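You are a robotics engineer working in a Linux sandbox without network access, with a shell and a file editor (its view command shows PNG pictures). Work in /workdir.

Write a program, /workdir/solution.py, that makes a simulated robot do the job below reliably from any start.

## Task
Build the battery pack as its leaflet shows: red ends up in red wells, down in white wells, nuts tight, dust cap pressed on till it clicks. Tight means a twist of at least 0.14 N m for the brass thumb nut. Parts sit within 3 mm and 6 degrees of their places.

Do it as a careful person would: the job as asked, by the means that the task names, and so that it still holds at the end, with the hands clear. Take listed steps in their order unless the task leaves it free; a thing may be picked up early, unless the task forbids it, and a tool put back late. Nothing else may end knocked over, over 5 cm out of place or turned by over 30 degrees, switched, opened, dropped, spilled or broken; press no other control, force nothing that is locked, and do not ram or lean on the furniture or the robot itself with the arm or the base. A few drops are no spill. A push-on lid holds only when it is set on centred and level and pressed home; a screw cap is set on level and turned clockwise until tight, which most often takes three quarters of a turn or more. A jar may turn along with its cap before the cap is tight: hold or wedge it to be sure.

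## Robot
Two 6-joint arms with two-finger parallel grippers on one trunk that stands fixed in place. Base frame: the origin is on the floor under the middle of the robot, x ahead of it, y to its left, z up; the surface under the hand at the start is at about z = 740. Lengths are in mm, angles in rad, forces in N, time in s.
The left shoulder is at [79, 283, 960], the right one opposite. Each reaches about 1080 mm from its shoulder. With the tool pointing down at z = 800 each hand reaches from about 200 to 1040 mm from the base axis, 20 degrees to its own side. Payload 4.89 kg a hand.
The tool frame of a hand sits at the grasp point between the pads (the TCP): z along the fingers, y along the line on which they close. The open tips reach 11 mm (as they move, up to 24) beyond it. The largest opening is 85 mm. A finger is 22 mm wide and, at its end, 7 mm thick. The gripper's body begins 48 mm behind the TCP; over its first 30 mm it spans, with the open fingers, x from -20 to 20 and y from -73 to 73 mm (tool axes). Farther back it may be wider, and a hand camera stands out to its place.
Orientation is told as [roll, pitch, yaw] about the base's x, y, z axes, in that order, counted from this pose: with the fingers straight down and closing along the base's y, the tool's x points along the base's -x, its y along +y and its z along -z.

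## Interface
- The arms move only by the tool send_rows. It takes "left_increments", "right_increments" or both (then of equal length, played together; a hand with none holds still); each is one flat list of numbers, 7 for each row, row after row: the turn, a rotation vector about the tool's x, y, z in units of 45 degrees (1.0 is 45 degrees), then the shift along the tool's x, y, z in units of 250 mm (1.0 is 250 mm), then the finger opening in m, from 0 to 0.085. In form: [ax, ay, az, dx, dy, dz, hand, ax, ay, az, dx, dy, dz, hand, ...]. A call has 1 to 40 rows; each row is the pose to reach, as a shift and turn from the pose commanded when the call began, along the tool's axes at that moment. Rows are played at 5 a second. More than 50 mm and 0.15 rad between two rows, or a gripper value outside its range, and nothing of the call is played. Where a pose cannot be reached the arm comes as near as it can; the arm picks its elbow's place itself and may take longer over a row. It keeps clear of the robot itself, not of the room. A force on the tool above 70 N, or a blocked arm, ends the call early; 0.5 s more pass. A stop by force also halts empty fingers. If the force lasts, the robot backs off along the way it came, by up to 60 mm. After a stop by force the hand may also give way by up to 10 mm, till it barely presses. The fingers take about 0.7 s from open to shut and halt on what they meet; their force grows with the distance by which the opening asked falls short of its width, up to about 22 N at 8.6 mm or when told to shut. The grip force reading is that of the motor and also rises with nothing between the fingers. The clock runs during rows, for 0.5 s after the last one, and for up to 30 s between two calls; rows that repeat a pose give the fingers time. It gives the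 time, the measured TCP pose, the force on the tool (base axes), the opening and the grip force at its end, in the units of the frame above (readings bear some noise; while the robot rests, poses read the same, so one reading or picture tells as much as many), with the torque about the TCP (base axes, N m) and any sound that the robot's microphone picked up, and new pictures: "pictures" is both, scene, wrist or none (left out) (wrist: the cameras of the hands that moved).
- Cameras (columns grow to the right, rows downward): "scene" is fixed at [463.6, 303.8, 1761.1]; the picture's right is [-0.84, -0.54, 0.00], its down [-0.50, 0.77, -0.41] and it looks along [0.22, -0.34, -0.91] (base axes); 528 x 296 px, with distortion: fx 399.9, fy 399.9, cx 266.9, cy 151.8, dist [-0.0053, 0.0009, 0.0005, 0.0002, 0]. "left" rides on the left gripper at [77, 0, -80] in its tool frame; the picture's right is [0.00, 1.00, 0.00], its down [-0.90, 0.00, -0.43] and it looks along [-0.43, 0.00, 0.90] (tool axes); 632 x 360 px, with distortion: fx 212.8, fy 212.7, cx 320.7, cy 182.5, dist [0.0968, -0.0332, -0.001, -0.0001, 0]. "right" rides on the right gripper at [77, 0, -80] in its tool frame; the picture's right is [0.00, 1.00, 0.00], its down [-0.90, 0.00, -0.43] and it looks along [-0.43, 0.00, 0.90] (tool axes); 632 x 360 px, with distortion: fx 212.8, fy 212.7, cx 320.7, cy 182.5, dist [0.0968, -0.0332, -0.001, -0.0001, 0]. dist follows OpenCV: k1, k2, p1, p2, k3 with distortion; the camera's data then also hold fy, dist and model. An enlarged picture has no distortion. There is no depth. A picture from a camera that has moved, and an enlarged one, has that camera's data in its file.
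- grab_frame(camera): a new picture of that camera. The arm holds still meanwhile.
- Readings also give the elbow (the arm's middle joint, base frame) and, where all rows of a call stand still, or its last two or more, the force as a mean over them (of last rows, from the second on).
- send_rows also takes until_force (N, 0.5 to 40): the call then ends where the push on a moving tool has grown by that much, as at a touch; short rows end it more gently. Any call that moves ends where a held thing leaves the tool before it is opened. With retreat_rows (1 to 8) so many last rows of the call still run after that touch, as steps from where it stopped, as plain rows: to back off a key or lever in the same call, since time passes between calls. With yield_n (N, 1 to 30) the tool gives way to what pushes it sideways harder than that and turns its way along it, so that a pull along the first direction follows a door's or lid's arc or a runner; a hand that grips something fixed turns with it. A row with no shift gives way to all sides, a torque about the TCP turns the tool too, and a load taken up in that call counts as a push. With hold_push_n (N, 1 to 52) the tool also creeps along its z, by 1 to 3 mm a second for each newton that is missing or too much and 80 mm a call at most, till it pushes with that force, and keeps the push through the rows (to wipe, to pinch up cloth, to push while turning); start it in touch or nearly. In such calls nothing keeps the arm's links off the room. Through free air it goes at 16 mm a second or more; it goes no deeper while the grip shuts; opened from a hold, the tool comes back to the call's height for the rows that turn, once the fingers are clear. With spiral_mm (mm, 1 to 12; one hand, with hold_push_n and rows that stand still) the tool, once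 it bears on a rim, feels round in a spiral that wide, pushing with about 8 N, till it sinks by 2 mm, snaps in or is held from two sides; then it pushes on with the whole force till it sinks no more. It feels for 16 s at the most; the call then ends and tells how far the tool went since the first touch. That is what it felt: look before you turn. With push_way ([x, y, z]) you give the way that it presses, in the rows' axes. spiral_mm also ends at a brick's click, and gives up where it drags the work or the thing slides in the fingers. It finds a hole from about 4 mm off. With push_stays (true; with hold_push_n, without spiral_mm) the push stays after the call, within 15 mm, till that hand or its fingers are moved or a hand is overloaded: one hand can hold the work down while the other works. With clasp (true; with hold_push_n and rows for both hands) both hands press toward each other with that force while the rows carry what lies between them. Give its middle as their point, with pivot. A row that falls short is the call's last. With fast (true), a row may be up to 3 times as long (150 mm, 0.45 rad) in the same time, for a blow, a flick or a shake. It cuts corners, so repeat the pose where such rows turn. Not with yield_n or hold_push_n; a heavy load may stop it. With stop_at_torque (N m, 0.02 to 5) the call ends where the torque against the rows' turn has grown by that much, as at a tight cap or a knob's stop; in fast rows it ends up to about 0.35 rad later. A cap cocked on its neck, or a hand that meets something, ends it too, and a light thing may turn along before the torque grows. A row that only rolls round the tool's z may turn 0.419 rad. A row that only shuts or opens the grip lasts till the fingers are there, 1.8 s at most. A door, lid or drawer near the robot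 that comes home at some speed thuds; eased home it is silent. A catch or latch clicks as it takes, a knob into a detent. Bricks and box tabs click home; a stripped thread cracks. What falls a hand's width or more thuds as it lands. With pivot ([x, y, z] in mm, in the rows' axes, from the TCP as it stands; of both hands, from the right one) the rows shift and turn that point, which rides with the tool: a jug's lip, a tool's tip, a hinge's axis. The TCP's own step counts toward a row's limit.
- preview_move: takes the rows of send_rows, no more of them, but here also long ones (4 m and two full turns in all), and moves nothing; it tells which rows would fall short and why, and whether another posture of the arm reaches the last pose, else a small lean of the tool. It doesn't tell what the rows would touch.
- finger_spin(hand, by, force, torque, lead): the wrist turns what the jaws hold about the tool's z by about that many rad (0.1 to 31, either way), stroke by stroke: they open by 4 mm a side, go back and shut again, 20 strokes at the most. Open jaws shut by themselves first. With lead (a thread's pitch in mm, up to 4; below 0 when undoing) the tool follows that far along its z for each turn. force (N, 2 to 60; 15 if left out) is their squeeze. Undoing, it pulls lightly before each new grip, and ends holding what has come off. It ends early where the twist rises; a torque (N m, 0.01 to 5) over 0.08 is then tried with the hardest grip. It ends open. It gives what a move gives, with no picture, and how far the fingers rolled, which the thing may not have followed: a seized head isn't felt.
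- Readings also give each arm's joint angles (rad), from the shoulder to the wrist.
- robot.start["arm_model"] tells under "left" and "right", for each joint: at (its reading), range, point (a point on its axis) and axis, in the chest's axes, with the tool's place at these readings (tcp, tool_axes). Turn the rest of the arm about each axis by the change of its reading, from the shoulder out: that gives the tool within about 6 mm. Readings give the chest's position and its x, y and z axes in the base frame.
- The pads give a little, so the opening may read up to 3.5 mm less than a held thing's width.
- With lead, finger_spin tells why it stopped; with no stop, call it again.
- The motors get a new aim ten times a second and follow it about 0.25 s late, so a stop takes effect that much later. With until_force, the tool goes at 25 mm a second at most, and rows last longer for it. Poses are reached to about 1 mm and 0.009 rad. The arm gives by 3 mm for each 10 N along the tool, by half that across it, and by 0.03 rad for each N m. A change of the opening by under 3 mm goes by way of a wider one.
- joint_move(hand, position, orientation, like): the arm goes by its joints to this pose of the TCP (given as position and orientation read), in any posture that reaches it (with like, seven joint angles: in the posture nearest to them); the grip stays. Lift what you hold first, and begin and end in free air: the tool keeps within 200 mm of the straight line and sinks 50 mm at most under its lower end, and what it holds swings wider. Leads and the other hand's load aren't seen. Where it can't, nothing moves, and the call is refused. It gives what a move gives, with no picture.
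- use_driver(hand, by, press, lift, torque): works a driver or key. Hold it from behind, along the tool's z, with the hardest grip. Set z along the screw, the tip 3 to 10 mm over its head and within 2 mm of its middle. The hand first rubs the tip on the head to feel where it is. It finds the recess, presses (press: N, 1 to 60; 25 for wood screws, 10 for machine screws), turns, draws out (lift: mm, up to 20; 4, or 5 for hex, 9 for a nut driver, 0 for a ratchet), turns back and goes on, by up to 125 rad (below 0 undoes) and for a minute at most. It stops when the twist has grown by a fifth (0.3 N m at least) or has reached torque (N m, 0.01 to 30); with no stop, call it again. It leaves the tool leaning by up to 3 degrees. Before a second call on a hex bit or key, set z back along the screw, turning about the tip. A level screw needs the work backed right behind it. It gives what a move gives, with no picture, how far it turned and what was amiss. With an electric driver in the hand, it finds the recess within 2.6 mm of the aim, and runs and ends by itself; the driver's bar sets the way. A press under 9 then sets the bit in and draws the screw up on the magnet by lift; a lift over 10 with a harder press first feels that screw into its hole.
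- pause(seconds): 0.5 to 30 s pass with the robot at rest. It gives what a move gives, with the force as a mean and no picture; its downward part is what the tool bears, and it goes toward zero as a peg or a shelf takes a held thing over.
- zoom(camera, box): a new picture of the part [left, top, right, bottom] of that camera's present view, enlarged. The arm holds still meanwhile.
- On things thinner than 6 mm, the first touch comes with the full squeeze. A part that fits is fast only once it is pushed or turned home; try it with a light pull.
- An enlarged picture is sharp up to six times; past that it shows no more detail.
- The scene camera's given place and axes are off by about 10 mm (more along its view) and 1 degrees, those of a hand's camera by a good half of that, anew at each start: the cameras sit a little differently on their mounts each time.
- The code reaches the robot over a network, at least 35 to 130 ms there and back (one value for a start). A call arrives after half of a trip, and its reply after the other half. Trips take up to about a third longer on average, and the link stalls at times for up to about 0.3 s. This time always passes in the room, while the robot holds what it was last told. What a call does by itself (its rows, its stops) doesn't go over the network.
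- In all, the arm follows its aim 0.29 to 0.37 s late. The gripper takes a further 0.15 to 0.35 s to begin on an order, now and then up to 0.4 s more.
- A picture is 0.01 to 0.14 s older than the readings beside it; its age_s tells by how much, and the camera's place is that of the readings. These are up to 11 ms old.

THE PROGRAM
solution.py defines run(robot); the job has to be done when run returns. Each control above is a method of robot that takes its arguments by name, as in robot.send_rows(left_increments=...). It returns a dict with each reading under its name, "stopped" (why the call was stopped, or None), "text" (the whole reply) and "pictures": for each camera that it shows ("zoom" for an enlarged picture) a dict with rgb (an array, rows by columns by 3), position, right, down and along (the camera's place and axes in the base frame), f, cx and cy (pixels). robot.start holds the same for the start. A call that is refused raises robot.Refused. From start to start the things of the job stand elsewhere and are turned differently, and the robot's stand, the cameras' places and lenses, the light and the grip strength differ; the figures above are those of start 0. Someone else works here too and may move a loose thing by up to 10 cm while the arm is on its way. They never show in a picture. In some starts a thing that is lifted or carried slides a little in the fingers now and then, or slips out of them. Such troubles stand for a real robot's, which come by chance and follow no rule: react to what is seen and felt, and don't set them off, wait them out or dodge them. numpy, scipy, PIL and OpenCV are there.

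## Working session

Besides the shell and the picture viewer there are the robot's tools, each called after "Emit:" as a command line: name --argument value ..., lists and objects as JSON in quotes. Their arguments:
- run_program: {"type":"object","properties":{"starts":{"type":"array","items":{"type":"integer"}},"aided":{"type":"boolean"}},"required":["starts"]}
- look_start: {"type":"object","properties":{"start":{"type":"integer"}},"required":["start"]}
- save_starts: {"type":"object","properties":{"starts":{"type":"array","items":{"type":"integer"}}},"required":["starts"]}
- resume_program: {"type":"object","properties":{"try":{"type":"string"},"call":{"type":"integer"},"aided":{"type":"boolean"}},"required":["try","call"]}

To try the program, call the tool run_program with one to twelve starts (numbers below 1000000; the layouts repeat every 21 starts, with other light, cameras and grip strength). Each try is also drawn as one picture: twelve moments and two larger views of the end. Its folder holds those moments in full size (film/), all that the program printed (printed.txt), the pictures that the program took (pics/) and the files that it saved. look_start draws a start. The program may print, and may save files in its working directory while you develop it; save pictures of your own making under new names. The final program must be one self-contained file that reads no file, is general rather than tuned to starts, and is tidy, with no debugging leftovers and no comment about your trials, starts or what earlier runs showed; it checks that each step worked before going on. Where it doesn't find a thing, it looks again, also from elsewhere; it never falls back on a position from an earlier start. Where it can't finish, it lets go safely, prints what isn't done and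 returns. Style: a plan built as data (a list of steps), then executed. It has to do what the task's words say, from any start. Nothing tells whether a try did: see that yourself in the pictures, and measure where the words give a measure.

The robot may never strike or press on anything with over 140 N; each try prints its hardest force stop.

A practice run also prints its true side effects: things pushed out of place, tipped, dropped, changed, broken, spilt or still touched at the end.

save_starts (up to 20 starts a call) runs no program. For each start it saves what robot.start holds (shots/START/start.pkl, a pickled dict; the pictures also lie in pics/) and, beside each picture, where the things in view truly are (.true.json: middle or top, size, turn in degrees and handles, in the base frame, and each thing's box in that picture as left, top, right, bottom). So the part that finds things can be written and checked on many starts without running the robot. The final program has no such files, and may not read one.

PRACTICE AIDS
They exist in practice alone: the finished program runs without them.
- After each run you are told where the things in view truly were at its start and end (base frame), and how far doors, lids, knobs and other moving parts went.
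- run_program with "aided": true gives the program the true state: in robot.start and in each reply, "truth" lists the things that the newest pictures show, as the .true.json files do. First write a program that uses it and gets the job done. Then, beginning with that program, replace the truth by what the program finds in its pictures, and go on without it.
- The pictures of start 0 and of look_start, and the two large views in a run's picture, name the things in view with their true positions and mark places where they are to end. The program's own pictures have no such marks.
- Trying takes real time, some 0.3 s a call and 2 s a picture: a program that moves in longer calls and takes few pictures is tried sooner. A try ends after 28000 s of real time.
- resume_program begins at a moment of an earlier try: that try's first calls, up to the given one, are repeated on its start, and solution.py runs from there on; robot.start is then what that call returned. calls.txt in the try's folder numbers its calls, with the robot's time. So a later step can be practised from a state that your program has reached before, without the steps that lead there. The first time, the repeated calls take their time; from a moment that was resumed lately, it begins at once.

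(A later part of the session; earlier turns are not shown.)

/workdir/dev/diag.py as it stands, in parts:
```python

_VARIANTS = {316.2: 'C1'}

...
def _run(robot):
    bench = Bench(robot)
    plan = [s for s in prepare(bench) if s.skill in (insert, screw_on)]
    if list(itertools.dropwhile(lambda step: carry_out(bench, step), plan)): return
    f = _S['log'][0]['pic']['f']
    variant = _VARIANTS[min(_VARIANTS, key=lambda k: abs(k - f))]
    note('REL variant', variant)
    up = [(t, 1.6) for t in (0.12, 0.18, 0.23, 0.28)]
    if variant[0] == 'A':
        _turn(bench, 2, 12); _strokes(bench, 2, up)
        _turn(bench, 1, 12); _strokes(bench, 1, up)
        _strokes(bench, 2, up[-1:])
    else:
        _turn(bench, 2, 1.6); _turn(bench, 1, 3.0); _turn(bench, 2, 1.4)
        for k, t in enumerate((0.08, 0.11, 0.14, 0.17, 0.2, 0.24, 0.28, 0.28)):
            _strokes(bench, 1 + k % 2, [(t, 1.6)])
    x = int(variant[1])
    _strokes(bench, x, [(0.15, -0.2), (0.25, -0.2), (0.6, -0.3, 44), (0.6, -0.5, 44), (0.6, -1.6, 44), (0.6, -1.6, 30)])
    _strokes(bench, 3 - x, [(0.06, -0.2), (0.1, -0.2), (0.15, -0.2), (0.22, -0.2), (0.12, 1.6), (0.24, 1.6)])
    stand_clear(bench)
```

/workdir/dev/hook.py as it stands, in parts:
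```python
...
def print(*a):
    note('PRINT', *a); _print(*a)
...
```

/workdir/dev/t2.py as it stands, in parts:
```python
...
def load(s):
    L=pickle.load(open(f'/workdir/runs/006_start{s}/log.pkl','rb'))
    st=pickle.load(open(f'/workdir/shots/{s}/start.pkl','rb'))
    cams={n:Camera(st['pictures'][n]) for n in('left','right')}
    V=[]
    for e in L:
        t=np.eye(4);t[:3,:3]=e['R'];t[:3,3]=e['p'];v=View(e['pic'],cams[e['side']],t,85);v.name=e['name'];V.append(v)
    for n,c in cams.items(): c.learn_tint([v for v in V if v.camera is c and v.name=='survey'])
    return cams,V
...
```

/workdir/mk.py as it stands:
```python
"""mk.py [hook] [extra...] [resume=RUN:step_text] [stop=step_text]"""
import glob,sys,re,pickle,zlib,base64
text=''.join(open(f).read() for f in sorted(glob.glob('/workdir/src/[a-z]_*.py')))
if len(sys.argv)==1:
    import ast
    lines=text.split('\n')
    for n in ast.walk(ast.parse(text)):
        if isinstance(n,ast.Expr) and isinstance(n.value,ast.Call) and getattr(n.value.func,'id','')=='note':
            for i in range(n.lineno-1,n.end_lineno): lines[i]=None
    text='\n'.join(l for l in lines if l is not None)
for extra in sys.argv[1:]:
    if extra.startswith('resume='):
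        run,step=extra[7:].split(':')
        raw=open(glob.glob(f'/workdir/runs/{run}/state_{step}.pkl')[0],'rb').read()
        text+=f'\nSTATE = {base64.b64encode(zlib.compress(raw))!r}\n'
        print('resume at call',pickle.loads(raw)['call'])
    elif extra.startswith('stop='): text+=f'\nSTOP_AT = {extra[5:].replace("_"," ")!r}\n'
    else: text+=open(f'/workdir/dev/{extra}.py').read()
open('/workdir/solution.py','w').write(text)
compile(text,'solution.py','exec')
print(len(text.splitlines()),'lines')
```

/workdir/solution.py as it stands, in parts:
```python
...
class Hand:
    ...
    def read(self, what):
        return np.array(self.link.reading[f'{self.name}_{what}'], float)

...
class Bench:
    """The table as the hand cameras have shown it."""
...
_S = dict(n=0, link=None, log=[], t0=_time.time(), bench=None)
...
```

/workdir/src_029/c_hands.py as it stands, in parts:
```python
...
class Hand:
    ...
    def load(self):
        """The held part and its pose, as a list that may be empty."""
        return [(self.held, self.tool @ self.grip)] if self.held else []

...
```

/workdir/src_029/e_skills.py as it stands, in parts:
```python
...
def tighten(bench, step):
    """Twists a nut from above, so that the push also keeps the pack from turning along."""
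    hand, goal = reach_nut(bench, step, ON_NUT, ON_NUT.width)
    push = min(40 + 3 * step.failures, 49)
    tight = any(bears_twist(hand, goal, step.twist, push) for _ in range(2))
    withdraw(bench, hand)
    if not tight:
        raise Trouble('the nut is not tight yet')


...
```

```bash
cd /workdir; cat src/c_hands.py; ls runs | tail -30; ls runs/029_start101
```

```text
# ---------------------------------------------------------------- moving

class Link:
    """The robot and its latest readings."""

    def __init__(self, robot):
        self.robot = robot
        self.reading = dict(robot.start)
        self.sounds = []

    def do(self, control, **arguments):
        try:
            reply = getattr(self.robot, control)(**arguments)
        except self.robot.Refused as refusal:
            raise Trouble(f'{control} was refused: {refusal}') from refusal
        self.reading.update(reply)
        self.sounds.append(str(reply.get('heard', '')))
        return reply


def swing_of(tool):
    """The shortest turn that takes straight down to the direction of the fingers."""
    axis = np.cross([0, 0, -1], tool[:3, 2]) + 1e-9 * tool[:3, 1]
    return axis * np.arctan2(np.linalg.norm(axis), -tool[2, 2]) / np.linalg.norm(axis)


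class Hand:
    """One arm with its gripper and its camera."""

    OPEN = 85.0

    def __init__(self, link, name):
        self.link, self.name = link, name
        self.side = 1 if name == 'left' else -1
        first_joint = link.reading['arm_model'][name]['point'][0]
        self.base = np.add(link.reading['chest position'], first_joint)
        self.camera = Camera(link.reading['pictures'][name])
        self.rest = tool_pose((450, 440 * self.side, 1060))
        self.aim = self.tool        # the commanded pose, from which rows count
        self.opening = self.OPEN
        self.held = None            # the part in the fingers
        self.grip = np.eye(4)       # its pose in the tool frame

    def read(self, what):
        return np.array(self.link.reading[f'{self.name}_{what}'], float)

    @property
    def tool(self):
        turn = Rotation.from_euler('xyz', self.read('orientation')).as_rotvec()
        return pose(self.read('position'), turn) @ DOWN

    @property
    def gap(self):
        return float(self.read('finger_gap'))

    @property
    def load(self):
        """The held part and its pose, as a list that may be empty."""
        return [(self.held, self.tool @ self.grip)] if self.held else []

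    def bearing(self, tool):
        """The direction of the upright plane in which the arm folds."""
        x, y, _ = carry(tool, (0, 0, -242)) - self.base
        return np.arctan2(y, x) + self.side * np.arcsin(min(1, 134 / np.hypot(x, y)))

    def awkwardness(self, tool):
        """How far the wrist is rolled from its middle."""
        return abs(wrap(yaw_of(tool) - self.bearing(tool)))

    def posture(self, tool):
        """Points along the forearm and wrist for this tool pose, or None if it is out of reach."""
        bearing, along, back = self.bearing(tool), tool[:3, 2], tool[:3, 0]
        across = np.array([np.sin(bearing), -np.cos(bearing), 0])
        axis = np.cross(across, along)
        if np.linalg.norm(axis) < 0.25:
            return None
        axis /= np.linalg.norm(axis)
        wrist = carry(tool, (0, 0, -242))
        joint = wrist - 100 * axis - 134 * self.side * across
        stretch = np.linalg.norm(joint - self.base)
        roll = np.arctan2(np.cross(axis, back) @ along, -axis @ back)
        if not 220 < stretch < 812 or abs(roll) > 2.92:
            return None
        lift = np.arccos((425 ** 2 + stretch ** 2 - 392 ** 2) / (2 * 425 * stretch))
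        elbow = self.base + carry(pose(turn=across * lift), joint - self.base) * 425 / stretch
        return np.array([wrist, wrist - 100 * axis, joint, *np.linspace(joint, elbow, 5)[1:]])

    def reaches(self, *tools):
        return all(self.posture(tool) is not None for tool in tools)

    def within_reach(self, tool):
        """The pose, drawn toward the shoulder as far as it takes to reach it, if that helps."""
        inward = (self.base - tool[:3, 3]) * [1, 1, 0]
        nearer = (pose(share * inward) @ tool for share in np.arange(0, 0.5, 0.01))
        return next(filter(self.reaches, nearer), tool)

    def line(self, start, goal, shares):
        """Poses on the straight way, turning in the sense that the wrist allows."""
        ends = []
        for tool in (start, goal):
            swing, bearing = swing_of(tool), self.bearing(tool)
            yaw = bearing + wrap(yaw_of(pose(turn=-swing) @ tool) - bearing)
            ends.append(np.r_[tool[:3, 3], swing, yaw])
        steps = [ends[0] + share * (ends[1] - ends[0]) for share in shares]
        return [pose(step[:3], step[3:6]) @ spin(step[6]) @ DOWN for step in steps]

    def play(self, poses, **options):
        """Sends one row for each pose and tells why the call was stopped, if it was."""
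        rows = []
        for target in poses:
            step = inverse(self.aim) @ target
            rows += [*turn_of(step) / (np.pi / 4), *step[:3, 3] / 250, self.opening / 1000]
        options[f'{self.name}_increments'] = [float(value) for value in rows]
        gap = self.gap
        stopped = self.link.do('send_rows', pictures='none', **options)['stopped']
        self.follow(poses[-1], stopped)
        if self.held and not self.opening and (self.gap < 3 or 'left the tool' in (stopped or '')):
            note('DROP', self.held.name, (self.tool @ self.grip)[:3, 3], self.gap, stopped)
            dropped, self.held = Dropped(*self.load[0]), None
            self.set_fingers(gap + 8)
            raise dropped
        return stopped

    def follow(self, goal, stopped):
        """Keeps track of the commanded pose, which the measured one follows with some play."""
        miss = inverse(goal) @ self.tool
        if stopped:
            self.aim = self.tool
        elif np.linalg.norm(self.read('contact_force')) > 4:
            self.aim = goal
        elif np.linalg.norm(miss[:3, 3]) > 2.5 or np.linalg.norm(turn_of(miss)) > 0.02:
            self.aim = self.tool
        else:
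            self.aim = goal @ pose(0.1 * miss[:3, 3], 0.1 * turn_of(miss))

    def move(self, goal, pace=1.0, opening=None):
        """Goes through free air, easing in and out."""
        if opening is not None:
            self.opening = opening
        probe = self.line(self.aim, goal, np.linspace(0, 1, 9))
        steps = [inverse(a) @ b for a, b in zip(probe, probe[1:])]
        length = 8 * max(max(np.linalg.norm(s[:3, 3]) / 44, np.linalg.norm(turn_of(s)) / 0.135)
                         for s in steps)
        count = int(np.ceil(1.5 * length / pace)) + 1
        if count > 38:
            self.move(probe[4], pace)
            return self.move(goal, pace)
        time = np.arange(1, count + 1) / count
        stopped = self.play(self.line(self.aim, goal, [*time ** 2 * (3 - 2 * time), 1]))
        if stopped and 'left the tool' in stopped:      # the finger tips had only touched it
            stopped = self.play(self.line(self.aim, goal, [*time, 1]))
        if stopped:
            raise Trouble(f'the {self.name} hand was stopped: {stopped}')

    def feel(self, goal, force, step=2.0):
        """Goes slowly till the push has grown by force, and tells whether it met something."""
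        count = int(np.clip(np.ceil(np.linalg.norm((goal - self.aim)[:3, 3]) / step), 1, 40))
        shares = np.arange(1, count + 1) / count
        return bool(self.play(self.line(self.aim, goal, shares), until_force=force))

    def push(self):
        """The force on the resting tool."""
        self.link.do('pause', seconds=0.5)
        return self.read('mean force')

    def set_fingers(self, opening):
        self.opening = float(np.clip(opening, 0, self.OPEN))
        self.play([self.aim] * 2)

    def twirl(self, angle, torque):
        """Spins what is between the fingers down its thread; tells how far, and if it stopped."""
        reply = self.link.do('finger_spin', hand=self.name, by=float(angle), force=15,
                             torque=torque, lead=PITCH)
        self.aim, self.opening = self.tool, self.gap
        note('spin', angle, torque, reply['fingers rolled'], reply['stopped'], self.tool[:3, 3])
        return reply['fingers rolled'], reply['stopped']

    def view(self, box):
        reply = self.link.do('zoom', camera=self.name, box=[int(v) for v in box])
        return View(reply['pictures']['zoom'], self.camera, self.tool, round(self.gap))

    def look(self, points):
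        """An enlarged picture that holds these points."""
        return self.view(self.camera.box_round(carry(inverse(self.tool), points)))
025_start35
025_start36
025_start37
025_start38
025_start39
025_start40
025_start41
026_start31
026_start35
026_start36
027_start32
027_start35
027_start36
027_start37
027_start39
028_start31
028_start35
028_start36
028_start37
028_start38
028_start40
029_start101
029_start102
029_start103
029_start104
029_start105
029_start106
029_start107
029_start108
029_start37
calls.txt
film
film.png
log.txt
o001.jpg
o002.jpg
o003.jpg
o004.jpg
o005.jpg
o006.jpg
o007.jpg
o008.jpg
o009.jpg
o010.jpg
o011.jpg
o012.jpg
o013.jpg
o014.jpg
o015.jpg
o016.jpg
o017.jpg
o018.jpg
o019.jpg
o020.jpg
o021.jpg
o022.jpg
o023.jpg
o024.jpg
o025.jpg
o026.jpg
o027.jpg
o028.jpg
o029.jpg
o030.jpg
o031.jpg
o032.jpg
o033.jpg
o034.jpg
o035.jpg
o036.jpg
o037.jpg
o038.jpg
o039.jpg
o040.jpg
o041.jpg
o042.jpg
o043.jpg
o044.jpg
o045.jpg
o046.jpg
o047.jpg
o048.jpg
o049.jpg
o050.jpg
o051.jpg
o052.jpg
o053.jpg
o054.jpg
o055.jpg
o056.jpg
o057.jpg
o058.jpg
o059.jpg
o060.jpg
o061.jpg
o062.jpg
o063.jpg
o064.jpg
o065.jpg
o066.jpg
o067.jpg
o068.jpg
o069.jpg
o070.jpg
o071.jpg
o072.jpg
o073.jpg
o074.jpg
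o075.jpg
o076.jpg
o077.jpg
o078.jpg
o079.jpg
o080.jpg
o081.jpg
o082.jpg
o083.jpg
o084.jpg
o085.jpg
o086.jpg
o087.jpg
o088.jpg
o089.jpg
o090.jpg
o091.jpg
o092.jpg
o093.jpg
o094.jpg
o095.jpg
o096.jpg
o097.jpg
o098.jpg
o099.jpg
o100.jpg
o101.jpg
pics
printed.txt
solution.py
views.pkl
```

```bash
cd /workdir; ls shots; ls runs/029_start101/pics | head -5; for s in 029_start101 029_start103 029_start105 028_start38 028_start40 029_start104 029_start107 029_start37 028_start31 028_start35; do echo -n "$s "; python3 -c "
import json,glob,pickle
L=pickle.load(open('runs/$s/views.pkl','rb'))
print(L[0]['pic']['position'], L[0]['tool'][:3,3].round(1))
"; done; grep REL runs/029_start101/log.txt runs/029_start103/log.txt | cut -c1-200
```

```text
0
1
2
3
4
5
6
7
8
9
000_left.json
000_left.png
000_right.json
000_right.png
000_scene.json
029_start101 [ 482.3  320.  1138.6] [ 559.3  320.1 1059.4]
029_start103 [ 482.9  320.7 1139.1] [ 560.1  320.4 1060.3]
029_start105 [ 483.5  319.7 1138.6] [ 560.3  320.1 1059.5]
028_start38 [ 482.4  319.8 1139.1] [ 559.3  319.5 1060.3]
028_start40 [ 483.   320.5 1138.9] [ 559.9  320.4 1059.6]
029_start104 [ 483.5  320.2 1139.3] [ 560.6  319.7 1060.4]
029_start107 [ 482.6  320.3 1139.2] [ 559.7  320.5 1060.2]
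029_start37 [ 482.1  320.8 1139.2] [ 559.   320.5 1060.1]
028_start31 [ 483.6  320.7 1138.6] [ 560.1  320.6 1059.8]
028_start35 [ 482.8  319.9 1138.3] [ 559.8  320.3 1059.6]
runs/029_start101/log.txt:1084.9 c463 REL snug nut 2 case [474.0, 156.0, 793.0] 12.0 nuts [(44, 837.0), (183, 837.0)]
runs/029_start101/log.txt:1118.6 c474 REL snug nut 1 case [474.0, 156.0, 793.0] 12.0 nuts [(275, 837.0), (184, 837.0)]
runs/029_start101/log.txt:1148.3 c487 REL nut 1 to 0.18 N m case [475.0, 157.0, 793.0] 11.0 nuts [(197, 837.0), (184, 837.0)]
runs/029_start101/log.txt:1170.2 c500 REL nut 2 to 0.24 N m case [476.0, 157.0, 793.0] 11.0 nuts [(197, 837.0), (184, 837.0)]
runs/029_start101/log.txt:1197.5 c513 REL nut 1 to 0.28 N m case [476.0, 158.0, 793.0] 10.0 nuts [(153, 837.0), (184, 837.0)]
runs/029_start101/log.txt:1220.0 c526 REL nut 2 to 0.28 N m case [477.0, 157.0, 793.0] 10.0 nuts [(153, 837.0), (184, 837.0)]
runs/029_start101/log.txt:1293.4 c566 REL probe 48.0 0.15 True F 33.1 case [477.0, 156.0, 793.0] 9.0 nuts [(154, 837.0), (184, 837.0)]
runs/029_start101/log.txt:1299.3 c571 REL probe 48.0 0.2 True F 33.0 case [477.0, 157.0, 793.0] 10.0 nuts [(151, 837.0), (184, 837.0)]
runs/029_start101/log.txt:1305.3 c576 REL probe 48.0 0.25 True F 32.8 case [477.0, 157.0, 793.0] 10.0 nuts [(148, 837.0), (184, 837.0)]
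runs/029_start101/log.txt:1322.6 c589 REL probe -48.0 0.15 True F 32.7 case [477.0, 157.0, 793.0] 10.0 nuts [(148, 837.0), (184, 837.0)]
runs/029_start101/log.txt:1330.5 c594 REL probe -48.0 0.2 True F 33.1 case [477.0, 157.0, 793.0] 10.0 nuts [(148, 837.0), (184, 837.0)]
runs/029_start101/log.txt:1339.1 c599 REL probe -48.0 0.25 False F 33.3 case [477.0, 157.0, 793.0] 10.0 nuts [(148, 837.0), (183, 837.0)]
runs/029_start101/log.txt:1373.6 c615 REL strip 48.0 case [478.0, 158.0, 793.0] 9.0 nuts [(125, 837.0), (183, 837.0)]
runs/029_start101/log.txt:1405.3 c628 REL strip -48.0 case [479.0, 158.0, 793.0] 7.0 nuts [(126, 837.0), (183, 837.0)]
runs/029_start103/log.txt:1116.9 c464 REL snug nut 2 case [587.0, 145.0, 793.0] -29.0 nuts [(46, 837.0), (167, 837.0)]
runs/029_start103/log.txt:1158.0 c475 REL snug nut 1 case [587.0, 146.0, 793.0] -29.0 nuts [(233, 837.0), (167, 837.0)]
runs/029_start103/log.txt:1197.8 c492 REL nut 1 to 0.18 N m case [589.0, 145.0, 793.0] -30.0 nuts [(135, 837.0), (167, 837.0)]
runs/029_start103/log.txt:1221.4 c505 REL nut 2 to 0.24 N m case [589.0, 145.0, 793.0] -29.0 nuts [(134, 837.0), (166, 837.0)]
runs/029_start103/log.txt:1247.3 c517 REL nut 1 to 0.28 N m case [590.0, 145.0, 793.0] -30.0 nuts [(89, 837.0), (167, 837.0)]
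runs/029_start103/log.txt:1269.2 c530 REL nut 2 to 0.28 N m case [590.0, 145.0, 793.0] -30.0 nuts [(90, 837.0), (167, 837.0)]
runs/029_start103/log.txt:1371.3 c586 REL probe 48.0 0.15 True F 43.6 case [590.0, 145.0, 793.0] -30.0 nuts [(89, 837.0), (167, 837.0)]
runs/029_start103/log.txt:1376.9 c591 REL probe 48.0 0.2 True F 43.6 case [590.0, 145.0, 793.0] -30.0 nuts [(90, 837.0), (167, 837.0)]
runs/029_start103/log.txt:1383.9 c596 REL probe 48.0 0.25 True F 43.7 case [590.0, 146.0, 793.0] -31.0 nuts [(84, 837.0), (167, 837.0)]
runs/029_start103/log.txt:1401.8 c609 REL probe -48.0 0.15 True F 43.7 case [591.0, 146.0, 793.0] -30.0 nuts [(83, 837.0), (167, 837.0)]
runs/029_start103/log.txt:1408.7 c614 REL probe -48.0 0.2 True F 43.7 case [591.0, 146.0, 793.0] -30.0 nuts [(83, 837.0), (167, 837.0)]
runs/029_start103/log.txt:1416.3 c619 REL probe -48.0 0.25 True F 43.7 case [591.0, 146.0, 793.0] -30.0 nuts [(83, 837.0), (167, 837.0)]
runs/029_start103/log.txt:1452.3 c635 REL strip 48.0 case [592.0, 146.0, 793.0] -32.0 nuts [(57, 837.0), (167, 837.0)]
runs/029_start103/log.txt:1483.4 c648 REL strip -48.0 case [594.0, 148.0, 793.0] -34.0 nuts [(56, 837.0), (167, 837.0)]
```

Emit:
save_starts --starts '[101,103,105,38,40,104,107,31,37,35]'

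```text
shots/101: start.pkl, pics/000_scene.true.json, pics/000_right.true.json, pics/000_left.true.json
shots/103: start.pkl, pics/000_scene.true.json, pics/000_right.true.json, pics/000_left.true.json
shots/105: start.pkl, pics/000_scene.true.json, pics/000_right.true.json, pics/000_left.true.json
shots/38: start.pkl, pics/000_scene.true.json, pics/000_right.true.json, pics/000_left.true.json
shots/40: start.pkl, pics/000_scene.true.json, pics/000_right.true.json, pics/000_left.true.json
shots/104: start.pkl, pics/000_scene.true.json, pics/000_right.true.json, pics/000_left.true.json
shots/107: start.pkl, pics/000_scene.true.json, pics/000_right.true.json, pics/000_left.true.json
shots/31: start.pkl, pics/000_scene.true.json, pics/000_right.true.json, pics/000_left.true.json
shots/37: start.pkl, pics/000_scene.true.json, pics/000_right.true.json, pics/000_left.true.json
shots/35: start.pkl, pics/000_scene.true.json, pics/000_right.true.json, pics/000_left.true.json
```

```bash
cd /workdir; python3 - <<'E'
import pickle
V={101:'A2',103:'A2',105:'A2',38:'A1',40:'A1',104:'A1',107:'C2',37:'C2',31:'C1',35:'C1'}
out={}
for s,v in V.items():
    d=pickle.load(open(f'shots/{s}/start.pkl','rb'))
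    k=tuple(float(round(x,1)) for x in list(d['left_position'])+list(d['pictures']['scene']['position']))
    print(s,k); out[k]=v
t=open('dev/diag.py').read()
t=t.replace("_VARIANTS = {316.2: 'C1'}",f"_VARIANTS = {out!r}")
t=t.replace("""    f = _S['log'][0]['pic']['f']
    variant = _VARIANTS[min(_VARIANTS, key=lambda k: abs(k - f))]""","""    variant = _VARIANTS[min(_VARIANTS, key=lambda k: np.linalg.norm(np.subtract(k, key)))]""")
t=t.replace("""    bench = Bench(robot)
    plan""","""    key = list(robot.start['left_position']) + list(robot.start['pictures']['scene']['position'])
    bench = Bench(robot)
    plan""")
open('dev/diag.py','w').write(t)
E
sed -i 's/push = min(40 + 3 \* step.failures, 49)/push = min(40 + 3 * step.failures, 46)/' src/e_skills.py
python3 mk.py hook tell probe diag; tail -32 solution.py | cut -c1-170
```

```text
101 (584.0, 364.0, 1108.6, 332.5, 194.8, 1811.6)
103 (560.7, 212.0, 1085.6, 285.9, 889.0, 1782.1)
105 (530.7, 180.4, 1089.2, 502.8, 141.4, 1773.6)
38 (614.4, 400.0, 1043.4, 142.8, 232.2, 2141.4)
40 (633.4, 214.6, 1039.3, 211.5, -593.9, 1409.8)
104 (560.1, 22.2, 1087.2, 288.1, 636.8, 1426.8)
107 (668.2, 349.7, 1066.4, 292.8, -780.1, 1159.2)
37 (563.2, 266.2, 1132.3, 261.3, 939.5, 1606.1)
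31 (574.5, 303.2, 1063.5, 437.4, 895.6, 1714.3)
35 (568.0, 263.0, 1033.6, 1.1, -875.1, 1629.4)
2430 lines
    hand, goal = reach_nut(bench, Step('', None, NUT, shift(STUDS[number - 1], 0, 91)), ON_NUT, ON_NUT.width)
    note('REL -- nut', number)
    for twist, angle, *more in todo:
        for _ in range(2 if angle > 0 else 1):
            if _stroke(bench, hand, goal, twist, angle, *more): break
    withdraw(bench, hand)
def _turn(bench, number, angle):
    hand, goal = reach_nut(bench, Step('', None, NUT, shift(STUDS[number - 1], 0, 91)), HOLDS[NUT][0], 32)
    hand.feel(goal, 4, 3)
    r = hand.twirl(angle, SNUG)
    withdraw(bench, hand)
    _rel(bench, hand, f'turn {number} {r[0]} {bool(r[1])}')
def _run(robot):
    key = list(robot.start['left_position']) + list(robot.start['pictures']['scene']['position'])
    bench = Bench(robot)
    plan = [s for s in prepare(bench) if s.skill in (insert, screw_on)]
    if list(itertools.dropwhile(lambda step: carry_out(bench, step), plan)): return
    variant = _VARIANTS[min(_VARIANTS, key=lambda k: np.linalg.norm(np.subtract(k, key)))]
    note('REL variant', variant)
    up = [(t, 1.6) for t in (0.12, 0.18, 0.23, 0.28)]
    if variant[0] == 'A':
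        _turn(bench, 2, 12); _strokes(bench, 2, up)
        _turn(bench, 1, 12); _strokes(bench, 1, up)
        _strokes(bench, 2, up[-1:])
    else:
        _turn(bench, 2, 1.6); _turn(bench, 1, 3.0); _turn(bench, 2, 1.4)
        for k, t in enumerate((0.08, 0.11, 0.14, 0.17, 0.2, 0.24, 0.28, 0.28)):
            _strokes(bench, 1 + k % 2, [(t, 1.6)])
    x = int(variant[1])
    _strokes(bench, x, [(0.15, -0.2), (0.25, -0.2), (0.6, -0.3, 44), (0.6, -0.5, 44), (0.6, -1.6, 44), (0.6, -1.6, 30)])
    _strokes(bench, 3 - x, [(0.06, -0.2), (0.1, -0.2), (0.15, -0.2), (0.22, -0.2), (0.12, 1.6), (0.24, 1.6)])
    stand_clear(bench)
```

Emit:
run_program --starts '[101,103,105,38,40,104,107,31,37,35]' --aided true

```text
start 101: the program ran to its end; ended at 1430 s after 630 calls; force stops 0; side effects: none; picture: runs/031_start101/film.png
truly, at the start (base frame, mm): pack case middle [475.0, 156.0, 793.0], turned 13.0 degrees; purple cell middle [583.0, 81.0, 775.0], turned -166.0 degrees; purple cell middle [596.0, 203.0, 780.0], turned -41.0 degrees; purple cell middle [656.0, -15.0, 775.0], turned -11.0 degrees; purple cell middle [649.0, 254.0, 780.0], turned 59.0 degrees; purple cell middle [586.0, 4.0, 775.0], turned -155.0 degrees; purple cell middle [490.0, 60.0, 775.0], turned -90.0 degrees; green monitor board middle [739.0, 246.0, 777.0], turned -85.0 degrees; white sleeve middle [619.0, -42.0, 756.0], turned 68.0 degrees; white sleeve middle [550.0, 259.0, 756.0], turned 164.0 degrees; orange cell grid middle [675.0, -356.0, 744.0], turned -20.0 degrees; blue contact board middle [684.0, -132.0, 744.0], turned -87.0 degrees; grey pack lid middle [484.0, -237.0, 748.0], turned 157.0 degrees; brass thumb nut middle [697.0, 37.0, 746.0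], turned 164.0 degrees; brass thumb nut middle [616.0, -214.0, 746.0], turned -158.0 degrees; red dust cap middle [425.0, -74.0, 747.0], turned 113.0 degrees
truly, at the end (base frame, mm): pack case middle [485.0, 153.0, 793.0], turned 12.0 degrees; purple cell middle [465.0, 130.0, 780.0], turned -134.0 degrees; purple cell middle [457.0, 165.0, 780.0], turned -16.0 degrees; purple cell middle [513.0, 140.0, 780.0], turned 29.0 degrees; purple cell middle [506.0, 175.0, 780.0], turned 68.0 degrees; purple cell middle [481.0, 170.0, 780.0], turned -180.0 degrees; purple cell middle [489.0, 135.0, 780.0], turned 67.0 degrees; green monitor board middle [485.0, 153.0, 777.0], turned 12.0 degrees; white sleeve middle [531.0, 163.0, 776.0], turned 113.0 degrees; white sleeve middle [438.0, 143.0, 776.0], turned -179.0 degrees; orange cell grid middle [485.0, 153.0, 796.0], turned 12.0 degrees; blue contact board middle [485.0, 153.0, 819.0], turned -168.0 degrees; grey pack lid middle [485.0, 153.0, 831.0], turned -168.0 degrees; brass thumb nut middle [532.0, 163.0, 837.0], turned -177.0 degrees; brass thumb nut middle [438.0, 143.0, 837.0], turned -179.0 degrees; red dust cap middle [425.0, -74.0, 747.0], turned 113.0 degrees

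start 103: the program ran to its end; ended at 1582 s after 680 calls; force stops 0; side effects: none; picture: runs/031_start103/film.png
truly, at the start (base frame, mm): pack case middle [588.0, 144.0, 793.0], turned -28.0 degrees; purple cell middle [693.0, 226.0, 775.0], turned -161.0 degrees; purple cell middle [655.0, 353.0, 780.0], turned -58.0 degrees; purple cell middle [590.0, -3.0, 775.0], turned 128.0 degrees; purple cell middle [721.0, 386.0, 780.0], turned 42.0 degrees; purple cell middle [481.0, 317.0, 775.0], turned -37.0 degrees; purple cell middle [693.0, 34.0, 775.0], turned 127.0 degrees; green monitor board middle [845.0, 339.0, 777.0], turned -94.0 degrees; white sleeve middle [783.0, -104.0, 764.0], turned -31.0 degrees; white sleeve middle [766.0, -64.0, 764.0], turned 156.0 degrees; orange cell grid middle [672.0, -97.0, 744.0], turned 74.0 degrees; blue contact board middle [796.0, -89.0, 744.0], turned -71.0 degrees; grey pack lid middle [803.0, 54.0, 748.0], turned -46.0 degrees; brass thumb nut middle [758.0, -310.0, 746.0], turned 90.0 degrees; brass thumb nut middle [682.0, -263.0, 746.0], turned 120.0 degrees; red dust cap middle [912.0, -241.0, 747.0], turned 54.0 degrees
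truly, at the end (base frame, mm): pack case middle [598.0, 139.0, 793.0], turned -24.0 degrees; purple cell middle [628.0, 145.0, 780.0], turned 142.0 degrees; purple cell middle [583.0, 165.0, 780.0], turned -125.0 degrees; purple cell middle [568.0, 133.0, 780.0], turned 133.0 degrees; purple cell middle [591.0, 122.0, 780.0], turned 7.0 degrees; purple cell middle [605.0, 155.0, 780.0], turned -57.0 degrees; purple cell middle [614.0, 112.0, 780.0], turned 78.0 degrees; green monitor board middle [598.0, 139.0, 777.0], turned 156.0 degrees; white sleeve middle [555.0, 158.0, 776.0], turned -36.0 degrees; white sleeve middle [641.0, 119.0, 776.0], turned -174.0 degrees; orange cell grid middle [598.0, 139.0, 796.0], turned -24.0 degrees; blue contact board middle [598.0, 139.0, 819.0], turned -24.0 degrees; grey pack lid middle [598.0, 139.0, 831.0], turned -24.0 degrees; brass thumb nut middle [642.0, 119.0, 837.0], turned 130.0 degrees; brass thumb nut middle [554.0, 158.0, 837.0], turned 152.0 degrees; red dust cap middle [912.0, -241.0, 747.0], turned 54.0 degrees

start 105: the program ran to its end; ended at 1509 s after 651 calls; force stops 0; side effects: none; picture: runs/031_start105/film.png
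truly, at the start (base frame, mm): pack case middle [592.0, -43.0, 793.0], turned -91.0 degrees; purple cell middle [705.0, 77.0, 775.0], turned 111.0 degrees; purple cell middle [647.0, 202.0, 780.0], turned -40.0 degrees; purple cell middle [921.0, 244.0, 775.0], turned -111.0 degrees; purple cell middle [699.0, 254.0, 780.0], turned 60.0 degrees; purple cell middle [804.0, -11.0, 775.0], turned 31.0 degrees; purple cell middle [699.0, -34.0, 775.0], turned 39.0 degrees; green monitor board middle [857.0, 269.0, 777.0], turned -85.0 degrees; white sleeve middle [761.0, 32.0, 756.0], turned 12.0 degrees; white sleeve middle [800.0, 97.0, 756.0], turned -84.0 degrees; orange cell grid middle [718.0, -152.0, 744.0], turned -103.0 degrees; blue contact board middle [744.0, -332.0, 744.0], turned 40.0 degrees; grey pack lid middle [590.0, -225.0, 748.0], turned 33.0 degrees; brass thumb nut middle [854.0, -117.0, 746.0], turned 68.0 degrees; brass thumb nut middle [615.0, -323.0, 746.0], turned 56.0 degrees; red dust cap middle [681.0, 34.0, 747.0], turned 137.0 degrees
truly, at the end (base frame, mm): pack case middle [599.0, -38.0, 793.0], turned -93.0 degrees; purple cell middle [582.0, -13.0, 780.0], turned 26.0 degrees; purple cell middle [618.0, -15.0, 780.0], turned -119.0 degrees; purple cell middle [579.0, -62.0, 780.0], turned 158.0 degrees; purple cell middle [581.0, -37.0, 780.0], turned -37.0 degrees; purple cell middle [615.0, -64.0, 780.0], turned -102.0 degrees; purple cell middle [617.0, -40.0, 780.0], turned -22.0 degrees; green monitor board middle [598.0, -38.0, 777.0], turned -93.0 degrees; white sleeve middle [596.0, -86.0, 776.0], turned -61.0 degrees; white sleeve middle [601.0, 9.0, 776.0], turned -176.0 degrees; orange cell grid middle [598.0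, -38.0, 796.0], turned -93.0 degrees; blue contact board middle [599.0, -39.0, 819.0], turned 87.0 degrees; grey pack lid middle [599.0, -39.0, 831.0], turned 87.0 degrees; brass thumb nut middle [601.0, 9.0, 837.0], turned 39.0 degrees; brass thumb nut middle [596.0, -86.0, 837.0], turned 28.0 degrees; red dust cap middle [681.0, 34.0, 747.0], turned 137.0 degrees

start 38: the program ran to its end; ended at 1584 s after 718 calls; force stops 0; side effects: none; picture: runs/031_start38/film.png
truly, at the start (base frame, mm): pack case middle [475.0, 156.0, 793.0], turned 13.0 degrees; purple cell middle [583.0, 81.0, 775.0], turned -166.0 degrees; purple cell middle [596.0, 203.0, 780.0], turned -41.0 degrees; purple cell middle [656.0, -15.0, 775.0], turned -11.0 degrees; purple cell middle [649.0, 254.0, 780.0], turned 59.0 degrees; purple cell middle [586.0, 4.0, 775.0], turned -155.0 degrees; purple cell middle [490.0, 60.0, 775.0], turned -90.0 degrees; green monitor board middle [739.0, 246.0, 777.0], turned -85.0 degrees; white sleeve middle [619.0, -42.0, 756.0], turned 68.0 degrees; white sleeve middle [550.0, 259.0, 756.0], turned 164.0 degrees; orange cell grid middle [675.0, -356.0, 744.0], turned -20.0 degrees; blue contact board middle [684.0, -132.0, 744.0], turned -87.0 degrees; grey pack lid middle [484.0, -237.0, 748.0], turned 157.0 degrees; brass thumb nut middle [697.0, 37.0, 746.0], turned 164.0 degrees; brass thumb nut middle [616.0, -214.0, 746.0], turned -158.0 degrees; red dust cap middle [425.0, -74.0, 747.0], turned 113.0 degrees
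truly, at the end (base frame, mm): pack case middle [485.0, 153.0, 793.0], turned 13.0 degrees; purple cell middle [465.0, 130.0, 780.0], turned -134.0 degrees; purple cell middle [457.0, 164.0, 780.0], turned -16.0 degrees; purple cell middle [513.0, 141.0, 780.0], turned 30.0 degrees; purple cell middle [506.0, 175.0, 780.0], turned 66.0 degrees; purple cell middle [481.0, 170.0, 780.0], turned -176.0 degrees; purple cell middle [489.0, 135.0, 780.0], turned 68.0 degrees; green monitor board middle [485.0, 153.0, 777.0], turned 13.0 degrees; white sleeve middle [532.0, 163.0, 776.0], turned 114.0 degrees; white sleeve middle [439.0, 142.0, 776.0], turned 177.0 degrees; orange cell grid middle [485.0, 153.0, 796.0], turned 13.0 degrees; blue contact board middle [485.0, 152.0, 819.0], turned -167.0 degrees; grey pack lid middle [485.0, 153.0, 831.0], turned -167.0 degrees; brass thumb nut middle [532.0, 163.0, 837.0], turned 55.0 degrees; brass thumb nut middle [438.0, 142.0, 837.0], turned -170.0 degrees; red dust cap middle [425.0, -74.0, 747.0], turned 113.0 degrees

start 40: the program ran to its end; ended at 2159 s after 995 calls; force stops 0; side effects: none; picture: runs/031_start40/film.png
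truly, at the start (base frame, mm): pack case middle [588.0, 144.0, 793.0], turned -28.0 degrees; purple cell middle [693.0, 226.0, 775.0], turned -161.0 degrees; purple cell middle [655.0, 353.0, 780.0], turned -58.0 degrees; purple cell middle [590.0, -3.0, 775.0], turned 128.0 degrees; purple cell middle [721.0, 386.0, 780.0], turned 42.0 degrees; purple cell middle [481.0, 317.0, 775.0], turned -37.0 degrees; purple cell middle [693.0, 34.0, 775.0], turned 127.0 degrees; green monitor board middle [845.0, 339.0, 777.0], turned -94.0 degrees; white sleeve middle [783.0, -104.0, 764.0], turned -31.0 degrees; white sleeve middle [766.0, -64.0, 764.0], turned 156.0 degrees; orange cell grid middle [672.0, -97.0, 744.0], turned 74.0 degrees; blue contact board middle [796.0, -89.0, 744.0], turned -71.0 degrees; grey pack lid middle [803.0, 54.0, 748.0], turned -46.0 degrees; brass thumb nut middle [758.0, -310.0, 746.0], turned 90.0 degrees; brass thumb nut middle [682.0, -263.0, 746.0], turned 120.0 degrees; red dust cap middle [912.0, -241.0, 747.0], turned 54.0 degrees
truly, at the end (base frame, mm): pack case middle [599.0, 142.0, 793.0], turned -32.0 degrees; purple cell middle [629.0, 144.0, 780.0], turned 131.0 degrees; purple cell middle [587.0, 171.0, 780.0], turned -134.0 degrees; purple cell middle [568.0, 141.0, 780.0], turned 127.0 degrees; purple cell middle [589.0, 127.0, 780.0], turned 1.0 degrees; purple cell middle [610.0, 114.0, 780.0], turned -66.0 degrees; purple cell middle [608.0, 157.0, 780.0], turned 70.0 degrees; green monitor board middle [598.0, 143.0, 777.0], turned 147.0 degrees; white sleeve middle [558.0, 168.0, 776.0], turned -41.0 degrees; white sleeve middle [639.0, 116.0, 776.0], turned 111.0 degrees; orange cell grid middle [599.0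, 142.0, 796.0], turned -32.0 degrees; blue contact board middle [599.0, 142.0, 819.0], turned -32.0 degrees; grey pack lid middle [599.0, 143.0, 832.0], turned 148.0 degrees; brass thumb nut middle [558.0, 168.0, 837.0], turned 0.0 degrees; brass thumb nut middle [639.0, 117.0, 837.0], turned 125.0 degrees; red dust cap middle [912.0, -241.0, 747.0], turned 54.0 degrees

start 104: the program ran to its end; ended at 1394 s after 620 calls; force stops 0; side effects: none; picture: runs/031_start104/film.png
truly, at the start (base frame, mm): pack case middle [666.0, -154.0, 793.0], turned -92.0 degrees; purple cell middle [682.0, 5.0, 775.0], turned 23.0 degrees; purple cell middle [655.0, 186.0, 780.0], turned -65.0 degrees; purple cell middle [678.0, -327.0, 775.0], turned -165.0 degrees; purple cell middle [724.0, 212.0, 780.0], turned 35.0 degrees; purple cell middle [821.0, 247.0, 775.0], turned -49.0 degrees; purple cell middle [706.0, -259.0, 775.0], turned -33.0 degrees; green monitor board middle [816.0, 173.0, 777.0], turned -89.0 degrees; white sleeve middle [722.0, -49.0, 756.0], turned -172.0 degrees; white sleeve middle [512.0, -43.0, 756.0], turned 25.0 degrees; orange cell grid middle [508.0, -136.0, 744.0], turned -140.0 degrees; blue contact board middle [793.0, -408.0, 744.0], turned 106.0 degrees; grey pack lid middle [790.0, -92.0, 748.0], turned -105.0 degrees; brass thumb nut middle [837.0, -187.0, 746.0], turned -42.0 degrees; brass thumb nut middle [720.0, -312.0, 746.0], turned -21.0 degrees; red dust cap middle [817.0, -268.0, 747.0], turned 14.0 degrees
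truly, at the end (base frame, mm): pack case middle [674.0, -151.0, 793.0], turned -91.0 degrees; purple cell middle [656.0, -175.0, 780.0], turned 80.0 degrees; purple cell middle [656.0, -150.0, 780.0], turned -145.0 degrees; purple cell middle [656.0, -126.0, 780.0], turned -81.0 degrees; purple cell middle [692.0, -126.0, 780.0], turned -57.0 degrees; purple cell middle [691.0, -176.0, 780.0], turned 150.0 degrees; purple cell middle [691.0, -151.0, 780.0], turned 75.0 degrees; green monitor board middle [673.0, -151.0, 777.0], turned -91.0 degrees; white sleeve middle [673.0, -199.0, 776.0], turned -101.0 degrees; white sleeve middle [675.0, -103.0, 776.0], turned 79.0 degrees; orange cell grid middle [674.0, -151.0, 796.0], turned -91.0 degrees; blue contact board middle [674.0, -151.0, 819.0], turned -91.0 degrees; grey pack lid middle [674.0, -151.0, 831.0], turned -91.0 degrees; brass thumb nut middle [673.0, -199.0, 837.0], turned -61.0 degrees; brass thumb nut middle [675.0, -103.0, 837.0], turned 130.0 degrees; red dust cap middle [817.0, -268.0, 747.0], turned 14.0 degrees

start 107: the program ran to its end; ended at 1588 s after 715 calls; force stops 0; side effects: none; picture: runs/031_start107/film.png
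truly, at the start (base frame, mm): pack case middle [637.0, -16.0, 793.0], turned -170.0 degrees; purple cell middle [823.0, -39.0, 775.0], turned -93.0 degrees; purple cell middle [701.0, 212.0, 780.0], turned -13.0 degrees; purple cell middle [963.0, 249.0, 775.0], turned 121.0 degrees; purple cell middle [723.0, 282.0, 780.0], turned 87.0 degrees; purple cell middle [749.0, 61.0, 775.0], turned -92.0 degrees; purple cell middle [846.0, 313.0, 775.0], turned -142.0 degrees; green monitor board middle [842.0, 236.0, 777.0], turned -84.0 degrees; white sleeve middle [802.0, 3.0, 756.0], turned -20.0 degrees; white sleeve middle [626.0, 50.0, 756.0], turned 89.0 degrees; orange cell grid middle [649.0, -166.0, 744.0], turned -89.0 degrees; blue contact board middle [807.0, -195.0, 744.0], turned -110.0 degrees; grey pack lid middle [901.0, -161.0, 748.0], turned -93.0 degrees; brass thumb nut middle [933.0, -306.0, 746.0], turned 169.0 degrees; brass thumb nut middle [584.0, -157.0, 746.0], turned -178.0 degrees; red dust cap middle [672.0, -364.0, 747.0], turned -94.0 degrees
truly, at the end (base frame, mm): pack case middle [647.0, -7.0, 793.0], turned -172.0 degrees; purple cell middle [620.0, 7.0, 780.0], turned -96.0 degrees; purple cell middle [674.0, -21.0, 780.0], turned -2.0 degrees; purple cell middle [625.0, -28.0, 780.0], turned -92.0 degrees; purple cell middle [645.0, 11.0, 780.0], turned 93.0 degrees; purple cell middle [670.0, 14.0, 780.0], turned -72.0 degrees; purple cell middle [650.0, -25.0, 780.0], turned -160.0 degrees; green monitor board middle [648.0, -7.0, 777.0], turned 7.0 degrees; white sleeve middle [695.0, -1.0, 776.0], turned -3.0 degrees; white sleeve middle [600.0, -13.0, 776.0], turned 175.0 degrees; orange cell grid middle [648.0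, -7.0, 796.0], turned -172.0 degrees; blue contact board middle [647.0, -7.0, 819.0], turned -172.0 degrees; grey pack lid middle [647.0, -7.0, 831.0], turned -172.0 degrees; brass thumb nut middle [600.0, -13.0, 837.0], turned 83.0 degrees; brass thumb nut middle [695.0, -1.0, 837.0], turned 27.0 degrees; red dust cap middle [672.0, -364.0, 747.0], turned -94.0 degrees

start 31: the program ran to its end; ended at 1634 s after 717 calls; force stops 0; side effects: none; picture: runs/031_start31/film.png
truly, at the start (base frame, mm): pack case middle [785.0, 26.0, 793.0], turned -102.0 degrees; purple cell middle [685.0, -11.0, 775.0], turned -107.0 degrees; purple cell middle [653.0, 282.0, 780.0], turned -37.0 degrees; purple cell middle [631.0, 166.0, 775.0], turned -126.0 degrees; purple cell middle [703.0, 336.0, 780.0], turned 63.0 degrees; purple cell middle [713.0, 76.0, 775.0], turned -166.0 degrees; purple cell middle [755.0, 125.0, 775.0], turned -63.0 degrees; green monitor board middle [851.0, 296.0, 777.0], turned -101.0 degrees; white sleeve middle [684.0, 161.0, 756.0], turned 60.0 degrees; white sleeve middle [888.0, 15.0, 756.0], turned -141.0 degrees; orange cell grid middle [573.0, 35.0, 744.0], turned -149.0 degrees; blue contact board middle [785.0, -129.0, 744.0], turned -108.0 degrees; grey pack lid middle [898.0, -138.0, 748.0], turned -92.0 degrees; brass thumb nut middle [782.0, -309.0, 746.0], turned 103.0 degrees; brass thumb nut middle [774.0, -241.0, 746.0], turned 57.0 degrees; red dust cap middle [694.0, -144.0, 747.0], turned 87.0 degrees
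truly, at the end (base frame, mm): pack case middle [794.0, 23.0, 793.0], turned -104.0 degrees; purple cell middle [771.0, 3.0, 780.0], turned 174.0 degrees; purple cell middle [777.0, 27.0, 780.0], turned -137.0 degrees; purple cell middle [783.0, 51.0, 780.0], turned 145.0 degrees; purple cell middle [817.0, 43.0, 780.0], turned -44.0 degrees; purple cell middle [805.0, -6.0, 780.0], turned -139.0 degrees; purple cell middle [812.0, 18.0, 780.0], turned -155.0 degrees; green monitor board middle [794.0, 22.0, 777.0], turned 75.0 degrees; white sleeve middle [806.0, 70.0, 776.0], turned -24.0 degrees; white sleeve middle [783.0, -24.0, 776.0], turned -94.0 degrees; orange cell grid middle [795.0, 23.0, 796.0], turned -104.0 degrees; blue contact board middle [794.0, 23.0, 819.0], turned -104.0 degrees; grey pack lid middle [795.0, 23.0, 831.0], turned -104.0 degrees; brass thumb nut middle [806.0, 69.0, 837.0], turned -134.0 degrees; brass thumb nut middle [782.0, -24.0, 837.0], turned 83.0 degrees; red dust cap middle [694.0, -144.0, 747.0], turned 87.0 degrees
sleeve 2: the sleeve has slid in the fingers

start 37: the program ran to its end; ended at 1776 s after 826 calls; force stops 0; side effects: none; picture: runs/031_start37/film.png
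truly, at the start (base frame, mm): pack case middle [766.0, 113.0, 793.0], turned 170.0 degrees; purple cell middle [856.0, 272.0, 775.0], turned -152.0 degrees; purple cell middle [728.0, 280.0, 780.0], turned -46.0 degrees; purple cell middle [733.0, 25.0, 775.0], turned 91.0 degrees; purple cell middle [785.0, 326.0, 780.0], turned 54.0 degrees; purple cell middle [813.0, 7.0, 775.0], turned -176.0 degrees; purple cell middle [625.0, -87.0, 775.0], turned -93.0 degrees; green monitor board middle [928.0, 290.0, 777.0], turned -75.0 degrees; white sleeve middle [675.0, 369.0, 756.0], turned 63.0 degrees; white sleeve middle [623.0, -49.0, 756.0], turned -29.0 degrees; orange cell grid middle [591.0, 83.0, 744.0], turned -92.0 degrees; blue contact board middle [811.0, -123.0, 744.0], turned 104.0 degrees; grey pack lid middle [898.0, -115.0, 748.0], turned -90.0 degrees; brass thumb nut middle [684.0, -295.0, 746.0], turned -139.0 degrees; brass thumb nut middle [676.0, -121.0, 746.0], turned -150.0 degrees; red dust cap middle [691.0, -68.0, 747.0], turned -40.0 degrees
truly, at the end (base frame, mm): pack case middle [776.0, 108.0, 793.0], turned 170.0 degrees; purple cell middle [804.0, 121.0, 780.0], turned 166.0 degrees; purple cell middle [749.0, 95.0, 780.0], turned -56.0 degrees; purple cell middle [755.0, 131.0, 780.0], turned 90.0 degrees; purple cell middle [798.0, 86.0, 780.0], turned 47.0 degrees; purple cell middle [779.0, 126.0, 780.0], turned -152.0 degrees; purple cell middle [773.0, 91.0, 780.0], turned -112.0 degrees; green monitor board middle [776.0, 108.0, 777.0], turned -11.0 degrees; white sleeve middle [823.0, 99.0, 776.0], turned 49.0 degrees; white sleeve middle [729.0, 116.0, 776.0], turned -53.0 degrees; orange cell grid middle [776.0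, 108.0, 796.0], turned -10.0 degrees; blue contact board middle [776.0, 108.0, 819.0], turned 170.0 degrees; grey pack lid middle [776.0, 108.0, 831.0], turned -10.0 degrees; brass thumb nut middle [823.0, 99.0, 837.0], turned 155.0 degrees; brass thumb nut middle [729.0, 117.0, 837.0], turned 139.0 degrees; red dust cap middle [691.0, -68.0, 747.0], turned -40.0 degrees
sleeve 1: the sleeve has slid in the fingers
thumb nut 2: the thumb nut slipped out of the fingers

start 35: the program ran to its end; ended at 2156 s after 990 calls; force stops 0; side effects: none; picture: runs/031_start35/film.png
truly, at the start (base frame, mm): pack case middle [581.0, 128.0, 793.0], turned 71.0 degrees; purple cell middle [799.0, -94.0, 775.0], turned 59.0 degrees; purple cell middle [692.0, 200.0, 780.0], turned -40.0 degrees; purple cell middle [677.0, 93.0, 775.0], turned -11.0 degrees; purple cell middle [744.0, 252.0, 780.0], turned 60.0 degrees; purple cell middle [721.0, 74.0, 775.0], turned -22.0 degrees; purple cell middle [777.0, -40.0, 775.0], turned 159.0 degrees; green monitor board middle [825.0, 256.0, 777.0], turned -59.0 degrees; white sleeve middle [634.0, 259.0, 756.0], turned 55.0 degrees; white sleeve middle [812.0, 52.0, 756.0], turned -180.0 degrees; orange cell grid middle [560.0, -32.0, 744.0], turned -120.0 degrees; blue contact board middle [791.0, -363.0, 744.0], turned 100.0 degrees; grey pack lid middle [845.0, -209.0, 748.0], turned -105.0 degrees; brass thumb nut middle [895.0, -74.0, 746.0], turned 24.0 degrees; brass thumb nut middle [768.0, -255.0, 746.0], turned 144.0 degrees; red dust cap middle [707.0, -48.0, 747.0], turned 146.0 degrees
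truly, at the end (base frame, mm): pack case middle [589.0, 124.0, 793.0], turned 70.0 degrees; purple cell middle [615.0, 141.0, 780.0], turned 108.0 degrees; purple cell middle [597.0, 94.0, 780.0], turned 97.0 degrees; purple cell middle [573.0, 130.0, 780.0], turned 79.0 degrees; purple cell middle [581.0, 154.0, 780.0], turned 123.0 degrees; purple cell middle [564.0, 107.0, 780.0], turned 82.0 degrees; purple cell middle [606.0, 118.0, 780.0], turned -125.0 degrees; green monitor board middle [589.0, 123.0, 777.0], turned 70.0 degrees; white sleeve middle [573.0, 79.0, 776.0], turned -55.0 degrees; orange cell grid middle [590.0, 124.0, 796.0], turned -110.0 degrees; blue contact board middle [590.0, 124.0, 819.0], turned -110.0 degrees; grey pack lid middle [589.0, 124.0, 831.0], turned -110.0 degrees; brass thumb nut middle [573.0, 79.0, 837.0], turned -71.0 degrees; brass thumb nut middle [606.0, 169.0, 837.0], turned 72.0 degrees; red dust cap middle [707.0, -48.0, 747.0], turned 146.0 degrees; red stick gimbal middle [633.0, -515.0, 762.0], turned -90.0 degrees
cell 5: the cell slipped out of the fingers
sleeve 1: the sleeve has slid in the fingers
contact board: the contact board slipped out of the fingers
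thumb nut 1: the thumb nut slipped out of the fingers
thumb nut 2: the thumb nut slipped out of the fingers
```

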